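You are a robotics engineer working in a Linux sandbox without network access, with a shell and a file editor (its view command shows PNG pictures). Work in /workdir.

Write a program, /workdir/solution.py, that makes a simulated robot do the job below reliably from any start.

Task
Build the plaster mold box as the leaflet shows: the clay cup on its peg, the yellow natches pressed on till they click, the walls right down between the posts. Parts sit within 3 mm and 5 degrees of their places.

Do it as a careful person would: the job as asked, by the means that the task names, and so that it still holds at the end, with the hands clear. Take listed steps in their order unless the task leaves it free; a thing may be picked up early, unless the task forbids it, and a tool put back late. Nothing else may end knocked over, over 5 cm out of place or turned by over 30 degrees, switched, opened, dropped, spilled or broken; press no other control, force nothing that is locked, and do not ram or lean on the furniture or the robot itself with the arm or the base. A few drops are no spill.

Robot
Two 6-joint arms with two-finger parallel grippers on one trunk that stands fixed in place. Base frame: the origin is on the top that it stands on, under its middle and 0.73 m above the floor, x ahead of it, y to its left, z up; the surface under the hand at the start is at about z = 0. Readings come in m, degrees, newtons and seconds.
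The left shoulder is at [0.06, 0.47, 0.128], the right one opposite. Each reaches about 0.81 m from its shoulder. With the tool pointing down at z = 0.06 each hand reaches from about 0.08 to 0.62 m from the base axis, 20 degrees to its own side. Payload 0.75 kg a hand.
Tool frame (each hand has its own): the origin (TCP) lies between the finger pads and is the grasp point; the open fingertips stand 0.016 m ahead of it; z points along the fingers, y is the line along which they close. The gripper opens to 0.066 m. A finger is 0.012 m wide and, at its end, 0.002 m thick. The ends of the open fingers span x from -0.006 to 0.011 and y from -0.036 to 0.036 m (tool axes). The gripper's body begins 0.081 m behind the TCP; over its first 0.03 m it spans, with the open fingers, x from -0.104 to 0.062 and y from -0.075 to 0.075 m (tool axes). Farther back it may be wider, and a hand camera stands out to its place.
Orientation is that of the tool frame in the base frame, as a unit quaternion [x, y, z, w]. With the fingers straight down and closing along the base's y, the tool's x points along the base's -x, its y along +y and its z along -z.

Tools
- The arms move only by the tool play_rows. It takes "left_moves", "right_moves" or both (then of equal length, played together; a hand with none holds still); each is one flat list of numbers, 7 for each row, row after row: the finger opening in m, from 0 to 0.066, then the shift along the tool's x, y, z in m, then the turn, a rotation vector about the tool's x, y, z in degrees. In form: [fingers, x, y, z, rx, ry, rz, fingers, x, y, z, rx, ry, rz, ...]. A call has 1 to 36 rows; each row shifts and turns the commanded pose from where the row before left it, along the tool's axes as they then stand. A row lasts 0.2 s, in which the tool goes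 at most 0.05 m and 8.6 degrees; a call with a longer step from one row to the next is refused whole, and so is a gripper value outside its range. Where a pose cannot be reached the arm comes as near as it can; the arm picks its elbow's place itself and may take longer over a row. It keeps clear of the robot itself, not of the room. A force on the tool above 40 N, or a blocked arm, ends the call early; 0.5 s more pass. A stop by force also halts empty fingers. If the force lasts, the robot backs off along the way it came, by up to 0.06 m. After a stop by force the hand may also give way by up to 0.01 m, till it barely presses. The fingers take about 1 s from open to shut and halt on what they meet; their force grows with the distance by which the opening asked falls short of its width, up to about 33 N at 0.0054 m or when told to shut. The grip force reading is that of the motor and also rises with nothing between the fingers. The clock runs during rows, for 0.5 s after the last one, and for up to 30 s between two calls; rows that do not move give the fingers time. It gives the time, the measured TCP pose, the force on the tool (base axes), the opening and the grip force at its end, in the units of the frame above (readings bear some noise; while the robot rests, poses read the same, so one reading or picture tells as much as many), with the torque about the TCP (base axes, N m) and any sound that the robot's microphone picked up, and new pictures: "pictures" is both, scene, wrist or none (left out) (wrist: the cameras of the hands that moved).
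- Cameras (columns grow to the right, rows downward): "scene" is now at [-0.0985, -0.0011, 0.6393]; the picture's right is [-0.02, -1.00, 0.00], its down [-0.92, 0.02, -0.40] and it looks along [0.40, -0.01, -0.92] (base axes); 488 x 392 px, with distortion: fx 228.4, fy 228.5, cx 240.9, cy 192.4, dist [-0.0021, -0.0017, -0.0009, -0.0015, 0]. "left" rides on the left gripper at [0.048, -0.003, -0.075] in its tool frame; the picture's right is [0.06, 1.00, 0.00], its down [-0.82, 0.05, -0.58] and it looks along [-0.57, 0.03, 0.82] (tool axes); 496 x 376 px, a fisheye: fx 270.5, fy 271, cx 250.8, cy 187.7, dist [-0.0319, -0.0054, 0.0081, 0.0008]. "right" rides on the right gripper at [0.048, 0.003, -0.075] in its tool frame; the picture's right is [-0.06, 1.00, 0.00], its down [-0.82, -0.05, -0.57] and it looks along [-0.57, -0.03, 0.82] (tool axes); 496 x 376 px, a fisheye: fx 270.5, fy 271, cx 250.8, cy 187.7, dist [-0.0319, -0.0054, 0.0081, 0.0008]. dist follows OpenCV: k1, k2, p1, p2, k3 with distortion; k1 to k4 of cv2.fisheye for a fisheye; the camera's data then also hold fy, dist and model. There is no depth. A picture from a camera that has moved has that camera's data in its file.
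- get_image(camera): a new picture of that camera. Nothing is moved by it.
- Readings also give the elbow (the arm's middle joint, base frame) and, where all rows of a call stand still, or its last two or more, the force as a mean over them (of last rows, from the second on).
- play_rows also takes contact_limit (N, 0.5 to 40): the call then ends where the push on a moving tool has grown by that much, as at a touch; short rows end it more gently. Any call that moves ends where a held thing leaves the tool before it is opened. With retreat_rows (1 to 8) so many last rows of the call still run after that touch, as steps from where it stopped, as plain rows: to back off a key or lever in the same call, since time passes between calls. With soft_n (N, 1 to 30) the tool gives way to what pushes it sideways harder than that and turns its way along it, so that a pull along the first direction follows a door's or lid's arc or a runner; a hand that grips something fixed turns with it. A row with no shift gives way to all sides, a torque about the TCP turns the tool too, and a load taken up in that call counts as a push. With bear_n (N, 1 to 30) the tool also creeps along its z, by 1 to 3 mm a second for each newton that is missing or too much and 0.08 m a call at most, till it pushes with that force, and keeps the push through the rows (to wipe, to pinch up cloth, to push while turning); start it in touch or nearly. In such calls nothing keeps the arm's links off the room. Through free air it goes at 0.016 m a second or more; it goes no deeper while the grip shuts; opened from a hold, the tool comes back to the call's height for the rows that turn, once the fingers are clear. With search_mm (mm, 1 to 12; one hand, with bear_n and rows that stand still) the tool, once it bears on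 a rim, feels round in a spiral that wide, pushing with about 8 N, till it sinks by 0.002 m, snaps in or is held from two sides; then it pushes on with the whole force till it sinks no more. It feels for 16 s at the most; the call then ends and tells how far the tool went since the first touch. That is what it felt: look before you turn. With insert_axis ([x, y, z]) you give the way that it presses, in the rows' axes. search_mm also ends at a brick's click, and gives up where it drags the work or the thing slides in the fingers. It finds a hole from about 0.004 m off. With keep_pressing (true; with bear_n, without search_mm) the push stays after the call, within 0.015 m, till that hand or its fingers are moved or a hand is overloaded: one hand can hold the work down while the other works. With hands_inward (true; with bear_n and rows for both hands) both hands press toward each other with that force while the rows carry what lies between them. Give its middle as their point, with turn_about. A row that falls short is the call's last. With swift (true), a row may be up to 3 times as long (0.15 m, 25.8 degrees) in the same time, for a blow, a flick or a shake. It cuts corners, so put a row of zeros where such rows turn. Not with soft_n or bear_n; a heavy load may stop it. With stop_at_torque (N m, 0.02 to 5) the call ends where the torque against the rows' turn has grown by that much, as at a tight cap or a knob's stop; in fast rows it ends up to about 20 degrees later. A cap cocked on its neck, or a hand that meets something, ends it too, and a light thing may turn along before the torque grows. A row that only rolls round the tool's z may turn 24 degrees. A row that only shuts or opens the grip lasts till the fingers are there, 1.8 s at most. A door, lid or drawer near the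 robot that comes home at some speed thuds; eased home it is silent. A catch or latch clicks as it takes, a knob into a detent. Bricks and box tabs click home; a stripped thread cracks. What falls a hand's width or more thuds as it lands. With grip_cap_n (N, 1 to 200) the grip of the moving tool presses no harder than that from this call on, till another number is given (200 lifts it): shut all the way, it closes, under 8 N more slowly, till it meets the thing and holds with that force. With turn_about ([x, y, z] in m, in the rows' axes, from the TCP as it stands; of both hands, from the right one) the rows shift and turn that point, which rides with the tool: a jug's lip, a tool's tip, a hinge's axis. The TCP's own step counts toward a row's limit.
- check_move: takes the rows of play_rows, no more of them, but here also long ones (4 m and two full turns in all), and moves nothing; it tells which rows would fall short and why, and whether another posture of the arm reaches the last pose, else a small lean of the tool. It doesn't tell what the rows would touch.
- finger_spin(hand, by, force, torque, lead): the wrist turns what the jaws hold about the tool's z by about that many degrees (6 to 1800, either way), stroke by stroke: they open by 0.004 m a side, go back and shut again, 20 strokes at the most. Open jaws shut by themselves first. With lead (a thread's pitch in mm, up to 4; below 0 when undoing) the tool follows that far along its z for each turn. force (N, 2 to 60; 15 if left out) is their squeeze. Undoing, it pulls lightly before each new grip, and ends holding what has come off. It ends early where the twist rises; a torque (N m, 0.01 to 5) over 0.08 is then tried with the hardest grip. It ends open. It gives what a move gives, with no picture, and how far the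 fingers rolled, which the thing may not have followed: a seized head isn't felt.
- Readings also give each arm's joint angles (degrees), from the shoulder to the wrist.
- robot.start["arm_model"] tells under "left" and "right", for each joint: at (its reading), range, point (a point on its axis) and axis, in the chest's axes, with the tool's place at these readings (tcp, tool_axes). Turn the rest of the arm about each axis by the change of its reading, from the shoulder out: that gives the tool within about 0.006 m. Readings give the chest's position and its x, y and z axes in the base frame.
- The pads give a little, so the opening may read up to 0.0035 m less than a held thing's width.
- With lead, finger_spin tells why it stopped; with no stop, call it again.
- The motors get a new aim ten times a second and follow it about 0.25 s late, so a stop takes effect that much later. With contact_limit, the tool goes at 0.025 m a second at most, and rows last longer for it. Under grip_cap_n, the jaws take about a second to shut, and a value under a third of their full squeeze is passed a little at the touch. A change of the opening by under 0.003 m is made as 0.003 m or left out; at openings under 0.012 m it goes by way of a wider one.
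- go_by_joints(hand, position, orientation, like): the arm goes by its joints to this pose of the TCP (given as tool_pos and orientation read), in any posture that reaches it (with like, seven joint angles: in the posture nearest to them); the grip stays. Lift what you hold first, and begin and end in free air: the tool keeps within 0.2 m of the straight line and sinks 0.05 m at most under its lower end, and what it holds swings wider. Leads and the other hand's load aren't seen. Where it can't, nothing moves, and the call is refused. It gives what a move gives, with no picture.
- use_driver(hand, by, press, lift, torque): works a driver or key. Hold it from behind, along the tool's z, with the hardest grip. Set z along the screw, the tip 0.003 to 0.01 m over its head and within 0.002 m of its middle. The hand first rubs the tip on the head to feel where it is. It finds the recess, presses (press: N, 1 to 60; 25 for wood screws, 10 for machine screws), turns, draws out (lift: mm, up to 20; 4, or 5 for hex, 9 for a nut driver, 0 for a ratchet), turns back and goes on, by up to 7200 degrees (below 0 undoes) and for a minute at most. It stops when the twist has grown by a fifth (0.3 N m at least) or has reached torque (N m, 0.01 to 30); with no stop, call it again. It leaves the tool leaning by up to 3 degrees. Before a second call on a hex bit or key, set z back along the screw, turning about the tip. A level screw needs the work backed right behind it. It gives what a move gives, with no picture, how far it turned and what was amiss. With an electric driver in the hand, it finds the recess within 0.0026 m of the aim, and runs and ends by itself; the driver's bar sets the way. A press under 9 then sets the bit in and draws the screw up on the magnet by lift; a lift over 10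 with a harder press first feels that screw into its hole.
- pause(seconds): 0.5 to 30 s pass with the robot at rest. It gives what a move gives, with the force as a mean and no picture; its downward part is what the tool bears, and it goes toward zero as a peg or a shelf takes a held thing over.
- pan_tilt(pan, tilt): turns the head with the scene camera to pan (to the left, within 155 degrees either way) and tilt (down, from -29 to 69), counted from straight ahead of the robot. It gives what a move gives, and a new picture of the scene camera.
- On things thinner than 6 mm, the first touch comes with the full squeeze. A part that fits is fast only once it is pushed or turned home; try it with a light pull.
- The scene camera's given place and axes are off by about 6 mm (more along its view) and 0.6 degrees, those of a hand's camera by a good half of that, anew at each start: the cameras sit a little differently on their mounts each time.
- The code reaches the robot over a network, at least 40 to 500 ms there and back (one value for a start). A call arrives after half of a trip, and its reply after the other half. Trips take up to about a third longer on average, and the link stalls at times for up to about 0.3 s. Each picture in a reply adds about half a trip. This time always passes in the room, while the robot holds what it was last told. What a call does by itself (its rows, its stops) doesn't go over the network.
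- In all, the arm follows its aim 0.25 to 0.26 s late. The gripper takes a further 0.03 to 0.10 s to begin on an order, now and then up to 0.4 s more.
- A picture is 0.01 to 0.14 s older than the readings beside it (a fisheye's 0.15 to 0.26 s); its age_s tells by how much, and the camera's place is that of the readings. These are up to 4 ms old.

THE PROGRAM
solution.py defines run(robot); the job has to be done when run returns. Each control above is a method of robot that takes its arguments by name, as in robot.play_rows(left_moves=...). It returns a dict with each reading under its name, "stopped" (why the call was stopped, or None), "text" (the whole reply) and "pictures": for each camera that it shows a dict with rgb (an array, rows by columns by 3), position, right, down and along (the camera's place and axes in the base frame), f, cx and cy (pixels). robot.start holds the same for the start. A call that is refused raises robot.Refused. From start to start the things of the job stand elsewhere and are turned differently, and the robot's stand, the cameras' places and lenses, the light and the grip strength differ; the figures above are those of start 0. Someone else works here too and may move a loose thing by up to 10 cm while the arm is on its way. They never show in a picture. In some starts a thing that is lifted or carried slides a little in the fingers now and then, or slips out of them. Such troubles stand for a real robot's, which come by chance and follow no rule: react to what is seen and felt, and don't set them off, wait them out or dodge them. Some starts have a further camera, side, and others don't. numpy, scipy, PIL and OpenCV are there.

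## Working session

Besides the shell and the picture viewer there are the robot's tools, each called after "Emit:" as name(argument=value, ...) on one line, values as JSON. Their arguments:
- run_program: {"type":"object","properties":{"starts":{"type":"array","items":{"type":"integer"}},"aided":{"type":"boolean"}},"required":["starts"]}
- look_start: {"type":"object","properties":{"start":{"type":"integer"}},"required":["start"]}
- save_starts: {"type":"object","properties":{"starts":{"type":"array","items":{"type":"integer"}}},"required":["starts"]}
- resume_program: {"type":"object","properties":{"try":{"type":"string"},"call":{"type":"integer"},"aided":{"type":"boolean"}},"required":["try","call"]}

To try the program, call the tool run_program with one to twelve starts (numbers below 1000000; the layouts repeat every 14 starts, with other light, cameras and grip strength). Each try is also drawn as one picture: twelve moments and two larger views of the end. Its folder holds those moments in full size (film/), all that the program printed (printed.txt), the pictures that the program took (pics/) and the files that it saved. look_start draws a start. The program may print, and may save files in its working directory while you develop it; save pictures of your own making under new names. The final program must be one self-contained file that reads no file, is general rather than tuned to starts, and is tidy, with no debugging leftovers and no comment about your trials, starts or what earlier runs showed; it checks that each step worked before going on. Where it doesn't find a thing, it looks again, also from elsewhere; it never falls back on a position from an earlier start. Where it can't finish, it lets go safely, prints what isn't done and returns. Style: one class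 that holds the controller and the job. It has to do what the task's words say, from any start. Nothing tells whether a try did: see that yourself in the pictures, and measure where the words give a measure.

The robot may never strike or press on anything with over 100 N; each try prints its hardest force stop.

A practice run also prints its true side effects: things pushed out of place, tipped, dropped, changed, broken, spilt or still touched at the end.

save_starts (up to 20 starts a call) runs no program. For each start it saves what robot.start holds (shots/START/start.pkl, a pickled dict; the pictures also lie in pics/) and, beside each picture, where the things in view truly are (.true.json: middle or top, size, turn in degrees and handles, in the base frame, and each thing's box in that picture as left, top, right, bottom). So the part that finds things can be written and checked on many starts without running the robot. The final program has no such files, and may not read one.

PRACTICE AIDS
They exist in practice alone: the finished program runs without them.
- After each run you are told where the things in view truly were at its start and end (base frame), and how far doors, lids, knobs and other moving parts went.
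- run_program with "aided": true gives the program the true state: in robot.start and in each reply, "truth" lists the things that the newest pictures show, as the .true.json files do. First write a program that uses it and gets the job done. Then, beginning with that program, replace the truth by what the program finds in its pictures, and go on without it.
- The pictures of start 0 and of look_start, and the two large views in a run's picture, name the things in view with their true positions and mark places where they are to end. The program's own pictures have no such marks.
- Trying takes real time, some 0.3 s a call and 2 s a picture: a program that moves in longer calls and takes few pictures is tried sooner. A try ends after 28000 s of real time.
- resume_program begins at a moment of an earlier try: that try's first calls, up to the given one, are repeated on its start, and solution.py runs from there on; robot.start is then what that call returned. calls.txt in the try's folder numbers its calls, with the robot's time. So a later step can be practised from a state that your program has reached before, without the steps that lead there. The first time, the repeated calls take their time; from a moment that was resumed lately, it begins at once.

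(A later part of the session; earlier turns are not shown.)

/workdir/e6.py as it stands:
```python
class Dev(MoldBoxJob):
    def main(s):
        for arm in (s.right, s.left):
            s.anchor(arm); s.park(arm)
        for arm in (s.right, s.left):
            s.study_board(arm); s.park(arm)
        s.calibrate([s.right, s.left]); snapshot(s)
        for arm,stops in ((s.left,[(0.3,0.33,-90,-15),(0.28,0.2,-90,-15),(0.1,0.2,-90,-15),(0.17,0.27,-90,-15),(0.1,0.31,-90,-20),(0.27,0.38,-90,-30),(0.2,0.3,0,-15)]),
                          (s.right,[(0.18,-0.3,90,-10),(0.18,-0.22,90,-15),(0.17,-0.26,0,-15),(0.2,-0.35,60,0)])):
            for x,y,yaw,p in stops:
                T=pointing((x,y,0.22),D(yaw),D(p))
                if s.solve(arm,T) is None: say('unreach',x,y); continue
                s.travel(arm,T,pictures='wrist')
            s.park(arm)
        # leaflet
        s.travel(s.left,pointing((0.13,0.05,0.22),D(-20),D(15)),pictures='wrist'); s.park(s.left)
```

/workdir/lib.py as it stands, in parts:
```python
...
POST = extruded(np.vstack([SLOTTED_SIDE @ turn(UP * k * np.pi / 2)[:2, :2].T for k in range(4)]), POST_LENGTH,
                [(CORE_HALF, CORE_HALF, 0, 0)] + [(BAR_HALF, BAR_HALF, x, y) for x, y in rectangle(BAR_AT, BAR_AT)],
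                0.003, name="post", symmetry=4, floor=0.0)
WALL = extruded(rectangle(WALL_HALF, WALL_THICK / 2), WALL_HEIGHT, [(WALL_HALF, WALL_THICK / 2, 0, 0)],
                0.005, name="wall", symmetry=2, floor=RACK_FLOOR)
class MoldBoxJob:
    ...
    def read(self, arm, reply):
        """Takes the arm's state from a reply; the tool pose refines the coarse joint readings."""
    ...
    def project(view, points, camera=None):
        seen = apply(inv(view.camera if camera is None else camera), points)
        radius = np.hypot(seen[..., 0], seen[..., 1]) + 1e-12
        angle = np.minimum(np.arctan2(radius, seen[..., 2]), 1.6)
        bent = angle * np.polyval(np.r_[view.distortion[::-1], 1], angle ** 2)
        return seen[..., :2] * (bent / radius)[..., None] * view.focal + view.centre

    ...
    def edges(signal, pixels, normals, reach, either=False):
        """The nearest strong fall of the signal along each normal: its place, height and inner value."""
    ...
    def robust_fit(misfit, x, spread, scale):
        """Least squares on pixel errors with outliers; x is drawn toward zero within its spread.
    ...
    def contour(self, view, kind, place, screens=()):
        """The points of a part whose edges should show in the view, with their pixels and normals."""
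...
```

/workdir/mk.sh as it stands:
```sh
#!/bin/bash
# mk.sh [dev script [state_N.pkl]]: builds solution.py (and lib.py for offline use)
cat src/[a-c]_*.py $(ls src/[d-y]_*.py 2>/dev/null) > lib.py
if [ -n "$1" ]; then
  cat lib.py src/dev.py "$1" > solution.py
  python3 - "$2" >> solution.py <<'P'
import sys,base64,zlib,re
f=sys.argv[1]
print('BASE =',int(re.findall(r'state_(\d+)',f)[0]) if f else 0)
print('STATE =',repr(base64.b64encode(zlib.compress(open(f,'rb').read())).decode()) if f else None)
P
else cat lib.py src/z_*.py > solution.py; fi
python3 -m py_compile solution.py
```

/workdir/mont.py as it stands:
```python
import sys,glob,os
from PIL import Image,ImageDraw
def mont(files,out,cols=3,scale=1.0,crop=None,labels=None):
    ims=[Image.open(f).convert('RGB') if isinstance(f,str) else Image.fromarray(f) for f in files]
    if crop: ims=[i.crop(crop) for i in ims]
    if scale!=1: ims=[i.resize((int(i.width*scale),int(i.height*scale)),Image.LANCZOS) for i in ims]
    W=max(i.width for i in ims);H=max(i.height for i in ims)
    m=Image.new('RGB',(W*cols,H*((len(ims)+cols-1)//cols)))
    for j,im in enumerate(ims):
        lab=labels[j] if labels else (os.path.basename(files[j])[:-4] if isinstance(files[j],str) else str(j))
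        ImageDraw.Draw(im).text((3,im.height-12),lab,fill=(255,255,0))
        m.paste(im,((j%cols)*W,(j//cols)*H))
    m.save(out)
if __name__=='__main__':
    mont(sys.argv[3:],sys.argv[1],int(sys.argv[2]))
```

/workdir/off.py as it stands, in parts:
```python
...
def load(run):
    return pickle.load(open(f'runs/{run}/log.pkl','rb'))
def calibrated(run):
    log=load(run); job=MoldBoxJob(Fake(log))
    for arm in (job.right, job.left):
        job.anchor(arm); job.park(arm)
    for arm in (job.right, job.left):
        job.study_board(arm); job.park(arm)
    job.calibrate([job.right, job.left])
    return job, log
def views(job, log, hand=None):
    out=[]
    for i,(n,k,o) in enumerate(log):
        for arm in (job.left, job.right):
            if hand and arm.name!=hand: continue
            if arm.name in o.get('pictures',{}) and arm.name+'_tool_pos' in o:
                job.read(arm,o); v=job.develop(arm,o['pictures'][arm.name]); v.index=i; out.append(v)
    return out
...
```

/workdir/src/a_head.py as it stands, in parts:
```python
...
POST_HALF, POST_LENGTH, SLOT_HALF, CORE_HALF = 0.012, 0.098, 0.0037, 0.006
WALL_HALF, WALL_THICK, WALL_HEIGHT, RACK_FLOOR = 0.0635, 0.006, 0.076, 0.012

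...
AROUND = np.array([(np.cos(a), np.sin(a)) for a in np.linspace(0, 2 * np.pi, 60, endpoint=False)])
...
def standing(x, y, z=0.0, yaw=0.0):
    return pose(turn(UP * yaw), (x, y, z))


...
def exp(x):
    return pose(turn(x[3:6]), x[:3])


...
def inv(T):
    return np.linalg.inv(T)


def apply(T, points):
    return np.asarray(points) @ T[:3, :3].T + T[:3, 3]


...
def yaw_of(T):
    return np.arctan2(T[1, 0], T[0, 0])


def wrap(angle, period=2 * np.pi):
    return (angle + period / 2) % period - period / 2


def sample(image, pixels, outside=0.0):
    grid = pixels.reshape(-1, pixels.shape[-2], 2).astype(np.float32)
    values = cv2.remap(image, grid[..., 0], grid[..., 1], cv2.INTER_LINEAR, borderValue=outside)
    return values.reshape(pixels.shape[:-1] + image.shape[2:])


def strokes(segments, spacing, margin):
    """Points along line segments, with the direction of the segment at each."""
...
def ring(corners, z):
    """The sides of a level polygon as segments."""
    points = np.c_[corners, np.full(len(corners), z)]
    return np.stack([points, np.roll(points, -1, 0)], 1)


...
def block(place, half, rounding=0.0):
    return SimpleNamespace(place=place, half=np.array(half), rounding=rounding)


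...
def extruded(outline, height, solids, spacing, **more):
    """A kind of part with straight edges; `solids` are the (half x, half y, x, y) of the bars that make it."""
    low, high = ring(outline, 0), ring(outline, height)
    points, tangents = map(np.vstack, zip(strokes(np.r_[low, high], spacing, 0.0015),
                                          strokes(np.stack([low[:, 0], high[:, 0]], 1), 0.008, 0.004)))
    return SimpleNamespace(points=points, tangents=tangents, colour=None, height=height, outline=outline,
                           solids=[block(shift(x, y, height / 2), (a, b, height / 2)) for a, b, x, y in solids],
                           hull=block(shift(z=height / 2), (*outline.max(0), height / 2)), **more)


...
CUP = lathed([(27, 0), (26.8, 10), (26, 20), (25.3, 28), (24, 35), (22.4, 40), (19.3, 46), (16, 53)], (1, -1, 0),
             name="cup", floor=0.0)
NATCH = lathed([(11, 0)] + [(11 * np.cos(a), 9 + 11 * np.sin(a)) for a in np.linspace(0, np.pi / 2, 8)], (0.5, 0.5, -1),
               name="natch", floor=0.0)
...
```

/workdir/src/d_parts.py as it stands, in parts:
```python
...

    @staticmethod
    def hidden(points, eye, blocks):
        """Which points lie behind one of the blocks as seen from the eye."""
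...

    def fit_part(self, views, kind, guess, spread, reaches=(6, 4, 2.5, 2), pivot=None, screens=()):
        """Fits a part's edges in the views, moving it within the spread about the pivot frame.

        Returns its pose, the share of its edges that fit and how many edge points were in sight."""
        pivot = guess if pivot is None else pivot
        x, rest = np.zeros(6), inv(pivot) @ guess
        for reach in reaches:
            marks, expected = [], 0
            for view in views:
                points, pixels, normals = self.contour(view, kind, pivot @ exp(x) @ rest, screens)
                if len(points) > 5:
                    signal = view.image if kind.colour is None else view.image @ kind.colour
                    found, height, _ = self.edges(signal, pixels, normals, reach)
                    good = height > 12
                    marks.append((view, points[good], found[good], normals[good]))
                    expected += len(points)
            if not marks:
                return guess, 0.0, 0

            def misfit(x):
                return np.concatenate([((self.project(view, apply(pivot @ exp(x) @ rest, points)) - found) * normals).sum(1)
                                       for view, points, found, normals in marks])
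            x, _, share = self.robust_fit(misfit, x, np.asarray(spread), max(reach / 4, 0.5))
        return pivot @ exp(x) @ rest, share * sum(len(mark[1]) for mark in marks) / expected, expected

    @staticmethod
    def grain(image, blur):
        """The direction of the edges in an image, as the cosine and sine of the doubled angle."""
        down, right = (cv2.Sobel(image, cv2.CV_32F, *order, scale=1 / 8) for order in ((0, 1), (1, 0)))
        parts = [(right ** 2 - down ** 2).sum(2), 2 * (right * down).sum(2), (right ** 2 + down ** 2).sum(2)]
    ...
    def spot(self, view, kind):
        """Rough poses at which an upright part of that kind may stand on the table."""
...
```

```bash
cd /workdir && cat >> off.py <<'E'
def overlay(job,v,kind,P,S=3,h=None,reach=2,screens=()):
    pts,px,nm=job.contour(v,kind,P,screens)
    sig=v.image if kind.colour is None else v.image@kind.colour
    f,ht,_=job.edges(sig,px,nm,reach); err=np.abs(((f-px)*nm).sum(1))
    lo,hi=px.min(0),px.max(0); c=((lo+hi)/2).round().astype(int); h=h or int((hi-lo).max()/2+10); S=360/(2*h+1)
    im=cv2.resize(cv2.getRectSubPix(v.image.astype(np.uint8),(2*h+1,2*h+1),(float(c[0]),float(c[1]))),(360,360),interpolation=cv2.INTER_CUBIC)
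    for q,a,e in zip(px,ht,err): cv2.circle(im,tuple((((q-c+h)+.5)*S).astype(int)),1,(0,255,0) if a>12 and e<1 else (255,0,0) if a>12 else (0,0,255),-1)
    return im
E
cat > t15.py <<'E'
from off import *
from mont import mont
R=pickle.load(open('/tmp/det_1.pkl','rb'))+pickle.load(open('/tmp/det_7.pkl','rb'))
ims=[];lab=[]
for st,picks in ((3,[(33,'post'),(30,'post'),(37,'wall'),(36,'wall')]),(10,[(33,'post'),(29,'post'),(35,'wall'),(37,'wall')])):
    job,L=calibrated(f'013_start{st}'); V={v.index:v for v in views(job,L)}
    for i,k in picks:
        r=sorted([x for x in R if x[:3]==(st,i,k)],key=lambda x:-x[3])
        good=[x for x in r if np.hypot(x[5],x[6])<4]; bad=[x for x in r if np.hypot(x[5],x[6])>4]
        for x in good[-1:]+bad[:1]:
            ims.append(overlay(job,V[i],POST if k=='post' else WALL,x[8])); lab.append(f'{st} {i} q{x[3]:.2f} d{np.hypot(x[5],x[6]):.0f}')
mont(ims,'v/a.png',4,labels=lab)
E
python3 t15.py
```

```text
(no output)
```

View /workdir/v/a.png

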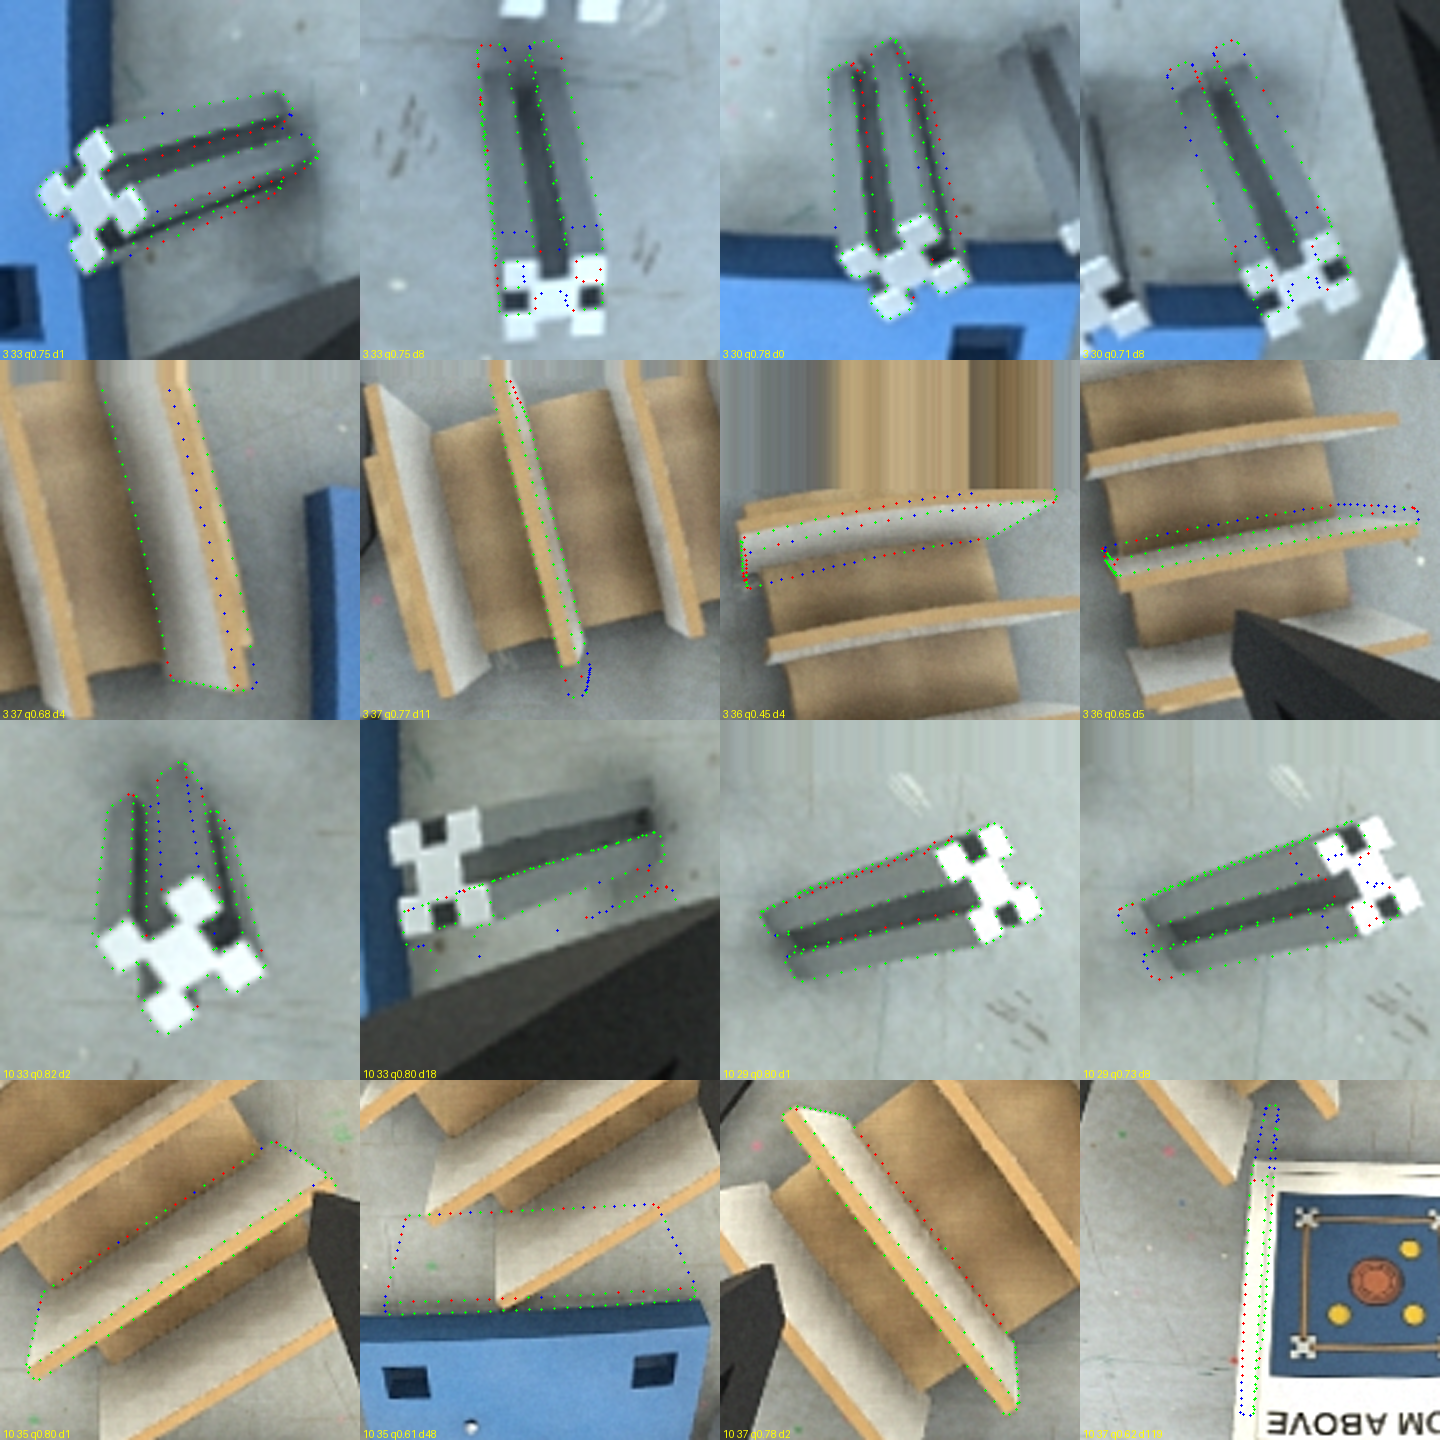

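```bash
cd /workdir && python3 - <<'E'
s=open('src/a_head.py').read()
s=s.replace('''    low, high = ring(outline, 0), ring(outline, height)
    points, tangents = map(np.vstack, zip(strokes(np.r_[low, high], spacing, 0.0015),
                                          strokes(np.stack([low[:, 0], high[:, 0]], 1), 0.008, 0.004)))
''','''    low, high = ring(outline, 0), ring(outline, height)
    outer = np.abs(outline).max(1) > CORE_HALF
    points, tangents = map(np.vstack, zip(strokes(np.r_[low, high], spacing, 0.0015),
                                          strokes(np.stack([low[outer, 0], high[outer, 0]], 1), 0.008, 0.004)))
''')
open('src/a_head.py','w').write(s)
s=open('src/d_parts.py').read()
a=s.index('    def fit_part'); b=s.index('    @staticmethod\n    def grain')
s=s[:a]+'''    def fit_part(self, views, kind, guess, spread, reaches=(6, 4, 2.5, 2), pivot=None, screens=()):
        """Fits a part's edges in the views, moving it within the spread about the pivot frame.

        The result tells its place, how well its edges fit and how much of its top outline is in sight."""
        pivot = guess if pivot is None else pivot
        x, rest = np.zeros(6), inv(pivot) @ guess
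        for reach in reaches:
            marks = []
            for view in views:
                points, pixels, normals = self.contour(view, kind, pivot @ exp(x) @ rest, screens)
                if len(points) > 5:
                    signal = view.image if kind.colour is None else view.image @ kind.colour
                    found, height, _ = self.edges(signal, pixels, normals, reach)
                    marks.append((view, points, found, normals, height > 10))
            if not marks:
                return SimpleNamespace(kind=kind, place=guess, quality=0.0, sight=0.0)

            def misfit(x):
                place = pivot @ exp(x) @ rest
                return np.concatenate([np.where(strong, ((self.project(view, apply(place, points)) - found) * normals).sum(1), 9)
                                       for view, points, found, normals, strong in marks])
            x = self.robust_fit(misfit, x, np.asarray(spread), max(reach / 4, 0.5))[0]
        fits, heights = np.abs(misfit(x)) < 1.1, np.concatenate([mark[1][:, 2] for mark in marks])
        top = heights >= (kind.height - 1e-6 if kind.colour is None else 0)
        whole = (kind.points[:, 2] > kind.height - 1e-6).sum() if kind.colour is None else len(AROUND)
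        return SimpleNamespace(kind=kind, place=pivot @ exp(x) @ rest, sight=top.sum() / whole,
                               quality=min(fits[top].sum() / max(top.sum(), 1), fits.mean() + 0.15))

'''+s[b:]
s+='''
    def confirm(self, view, kind, guess, screens=()):
        """Fits an upright part near the guess; a wall's top edge has to be tan as well."""
        if kind is WALL:
            screens = [*screens, block(guess, (0.3, 0.3, RACK_TOP - RACK_FLOOR + 0.002))]
        part = self.fit_part([view], kind, guess, (0.005, 0.005, 1e-5, 1e-5, 1e-5, 0.1 if kind.symmetry else 1e-5),
                             screens=screens)
        if kind is WALL:
            pixels = self.project(view, apply(part.place, np.linspace((-0.061, 0, kind.height), (0.061, 0, kind.height), 40)))
            colours = sample(view.image, pixels)[sample(view.free, pixels) > 0.99]
            part.quality *= np.mean(np.r_[colours[:, 2] < 0.75 * colours[:, 0], False]) ** 2
        return part

    def detect(self, view, kind):
        """The upright parts of that kind in a view."""
        parts, found = [self.confirm(view, kind, guess) for guess in self.spot(view, kind)], []
        for part in sorted(parts, key=lambda part: -part.quality):
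            if part.quality > 0.7 and part.sight > 0.7 and all(self.gap(part, other) > 0.002 for other in found):
                found.append(part)
        return found

    def gap(self, part, other):
        """Roughly the free distance between the middle of one part and the body of another."""
        return self.distance(apply(part.place, [(0, 0, 0.01)]), [other.kind.hull], other.place).min() - part.kind.hull.half[1]

    @staticmethod
    def distance(points, blocks, frame=np.eye(4)):
        """Each point's signed distance from the nearest of the blocks."""
        nearest = np.full(len(points), np.inf)
        for solid in blocks:
            beyond = np.abs(apply(inv(frame @ solid.place), points)) - solid.half
            corner = beyond[:, :2] + solid.rounding
            aside = np.linalg.norm(np.maximum(corner, 0), axis=1) + np.minimum(corner.max(1), 0) - solid.rounding
            both = np.c_[aside, beyond[:, 2]]
            nearest = np.minimum(nearest, np.linalg.norm(np.maximum(both, 0), axis=1) + np.minimum(both.max(1), 0))
        return nearest
'''
open('src/d_parts.py','w').write(s)
s=open('src/a_head.py').read()
s=s.replace("WALL_HALF, WALL_THICK, WALL_HEIGHT, RACK_FLOOR = 0.0635, 0.006, 0.076, 0.012","WALL_HALF, WALL_THICK, WALL_HEIGHT, RACK_FLOOR, RACK_TOP = 0.0635, 0.006, 0.076, 0.012, 0.024")
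open('src/a_head.py','w').write(s)
E
cat > t13.py <<'E'
from off import *
import time,sys,lib
NAMES={'clay cup model':CUP,'yellow natch':NATCH,'corner post':POST,'cottle wall':WALL}
def truths(L):
    T={}
    for n,k,o in L:
        for t in o.get('truth',[]):
            if t['name'] in NAMES: T[(t['name'],tuple(t['centre']))]=t
    return list(T.values())
if __name__=='__main__':
  rows=[]
  for st in map(int,sys.argv[1:]):
    job,L=calibrated(f'013_start{st}'); T=truths(L)
    B=standing(0.174,0.033 if job.board[1,3]>0.01 else -0.017,0.028); gauge=B@inv(job.board)
    for v in views(job,L):
        if v.index<27 or v.index>39: continue
        for kind in ([CUP,NATCH,POST] if v.arm.name=='left' else [WALL]):
            t0=time.process_time(); G=[job.confirm(v,kind,g) for g in job.spot(v,kind)]; t1=time.process_time()
            for p in G:
                P=gauge@p.place
                c=[t for t in T if NAMES[t['name']] is kind]
                d=[(P[:2,3]-t['centre'][:2]) for t in c]; i=np.argmin(np.linalg.norm(d,axis=1))
                dy=np.degrees(wrap(yaw_of(P)-np.radians(c[i]['yaw']),2*np.pi/kind.symmetry)) if kind.symmetry else 0
                rows.append((st,v.index,kind.name,p.quality,p.sight,*(d[i]*1e3),dy,p.place,i,t1-t0))
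  pickle.dump(rows,open(f'/tmp/det_{sys.argv[1]}.pkl','wb'))
E
cat > t14.py <<'E'
import pickle,numpy as np
np.set_printoptions(precision=2,suppress=True,linewidth=200)
R=pickle.load(open('/tmp/det_1.pkl','rb'))+pickle.load(open('/tmp/det_7.pkl','rb'))
for k in ('cup','natch','post','wall'):
    r=[x for x in R if x[2]==k and x[4]>0.7]; ok=np.array([np.hypot(x[5],x[6])<4 and abs(x[7])<4 for x in r]); A=np.array([x[3:8] for x in r])
    print(k,len(r),ok.sum(),'time',np.mean([x[-1] for x in r]).round(2),'things seen',len({(x[0],x[9]) for x,o in zip(r,ok) if o and x[3]>0.7}))
    print('  good q pct',np.percentile(A[ok,0],[0,2,5,20,50]),'n',np.percentile(A[ok,1],[0,5,50]),'err mean',A[ok,2:].mean(0),'sd',A[ok,2:].std(0))
    print('  bad top',[(x[0],x[1],round(float(x[3]),2),round(float(x[4]),2),round(np.hypot(x[5],x[6]))) for x in sorted([x for x,o in zip(r,ok) if not o],key=lambda x:-x[3])[:10]])
    g={}
    for x,o in zip(r,ok):
        if o and x[3]>0.7: g.setdefault((x[0],x[9]),[]).append(x[5:8])
    print('  view scatter',np.sqrt(np.mean([np.var(v,0,ddof=1) for v in g.values() if len(v)>1],0)))
    if k in('wall','natch'):
        for i in sorted({x[1] for x in r}): print('   view',i,[len({x[9] for x,o in zip(r,ok) if o and x[3]>0.7 and x[:2]==(s,i)}) for s in range(1,13)])
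E
./mk.sh e6.py; (python3 t13.py 1 2 3 4 5 6 & python3 t13.py 7 8 9 10 11 12; wait); python3 t14.py
```

```text
cup 34 34 time 0.01 things seen 12
  good q pct [0.72 0.73 0.74 0.83 1.  ] n [0.8  0.86 1.  ] err mean [-0.14 -0.37  0.  ] sd [0.75 0.61 0.  ]
  bad top []
  view scatter [0.52 0.5  0.  ]
natch 165 162 time 0.03 things seen 36
  good q pct [0.53 0.62 0.75 0.97 1.  ] n [0.73 0.94 1.  ] err mean [-0.51 -0.18  0.  ] sd [0.84 0.72 0.  ]
  bad top [(5, 29, 0.25, 1.0, 277), (5, 31, 0.25, 1.0, 254), (5, 30, 0.22, 1.0, 210)]
  view scatter [0.6  0.56 0.  ]
   view 27 [2, 0, 2, 1, 2, 3, 1, 0, 3, 1, 2, 1]
   view 28 [1, 2, 2, 3, 2, 2, 1, 3, 1, 3, 3, 2]
   view 29 [1, 2, 2, 3, 1, 1, 2, 2, 1, 3, 3, 2]
   view 30 [3, 3, 1, 2, 3, 3, 3, 3, 3, 3, 3, 2]
   view 31 [3, 3, 3, 3, 2, 2, 3, 3, 2, 3, 2, 3]
   view 32 [0, 1, 1, 0, 1, 0, 1, 1, 0, 2, 1, 0]
   view 33 [2, 2, 1, 0, 1, 1, 2, 1, 2, 3, 2, 1]
post 614 203 time 0.34 things seen 48
  good q pct [0.75 0.87 0.91 0.96 1.  ] n [0.79 0.9  1.  ] err mean [ 0.37 -0.02 -0.06] sd [0.72 0.54 0.64]
  bad top [(4, 30, 0.73, 1.0, 9), (11, 27, 0.73, 1.0, 8), (11, 33, 0.73, 1.0, 8), (1, 30, 0.71, 1.0, 16), (7, 31, 0.71, 1.0, 14), (4, 33, 0.67, 1.0, 8), (5, 30, 0.67, 1.0, 15), (6, 27, 0.67, 1.0, 8), (6, 30, 0.67, 1.0, 7), (6, 30, 0.67, 1.0, 14)]
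  view scatter [0.4  0.45 0.57]
wall 583 113 time 0.49 things seen 43
  good q pct [0.05 0.18 0.33 0.9  0.93] n [0.7  0.76 1.  ] err mean [-0.37  0.23 -0.09] sd [0.75 0.89 0.72]
  bad top [(3, 37, 0.74, 0.93, 11), (3, 38, 0.68, 0.91, 11), (1, 35, 0.63, 0.96, 17), (3, 38, 0.61, 0.72, 11), (9, 35, 0.59, 0.87, 17), (10, 35, 0.48, 1.0, 29), (5, 36, 0.47, 1.0, 69), (3, 38, 0.46, 0.8, 24), (2, 38, 0.44, 1.0, 34), (2, 36, 0.4, 0.74, 26)]
  view scatter [0.55 0.36 0.09]
   view 35 [4, 3, 1, 3, 0, 4, 3, 4, 2, 3, 1, 2]
   view 36 [2, 3, 1, 2, 2, 2, 2, 2, 2, 2, 1, 1]
   view 37 [3, 1, 2, 3, 0, 2, 1, 2, 2, 3, 3, 3]
   view 38 [2, 2, 2, 3, 2, 2, 2, 3, 3, 2, 2, 1]
```

```bash
cd /workdir && cat > t15.py <<'E'
from off import *
from mont import mont
R=pickle.load(open('/tmp/det_1.pkl','rb'))+pickle.load(open('/tmp/det_7.pkl','rb'))
ims=[];lab=[]; cache={}
def get(st):
    if st not in cache:
        job,L=calibrated(f'013_start{st}'); cache[st]=job,{v.index:v for v in views(job,L)}
    return cache[st]
for k,kind in (('natch',NATCH),('cup',CUP)):
    for x in sorted([x for x in R if x[2]==k and x[4]>0.7 and np.hypot(x[5],x[6])<4],key=lambda x:x[3])[:4]:
        job,V=get(x[0]); ims.append(overlay(job,V[x[1]],kind,x[8])); lab.append(f'{x[:2]} q{x[3]:.2f}')
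mont(ims,'v/a.png',4,labels=lab)
ims=[]
for st in (3,5,11):
    job,V=get(st)
    for i in (35,36,37,38):
        v=V[i]; im=v.image.astype(np.uint8).copy()
        for x in R:
            if x[:3]==(st,i,'wall') and x[3]>0.3:
                px=job.project(v,apply(x[8],ring(WALL.outline,0.076)[:,0])); cv2.polylines(im,[px.astype(np.int32)],True,(0,255,0) if x[3]>0.7 else (255,0,0))
        ims.append(im)
mont(ims,'v/b.png',4,0.8)
E
python3 t15.py
```

```text
(no output)
```

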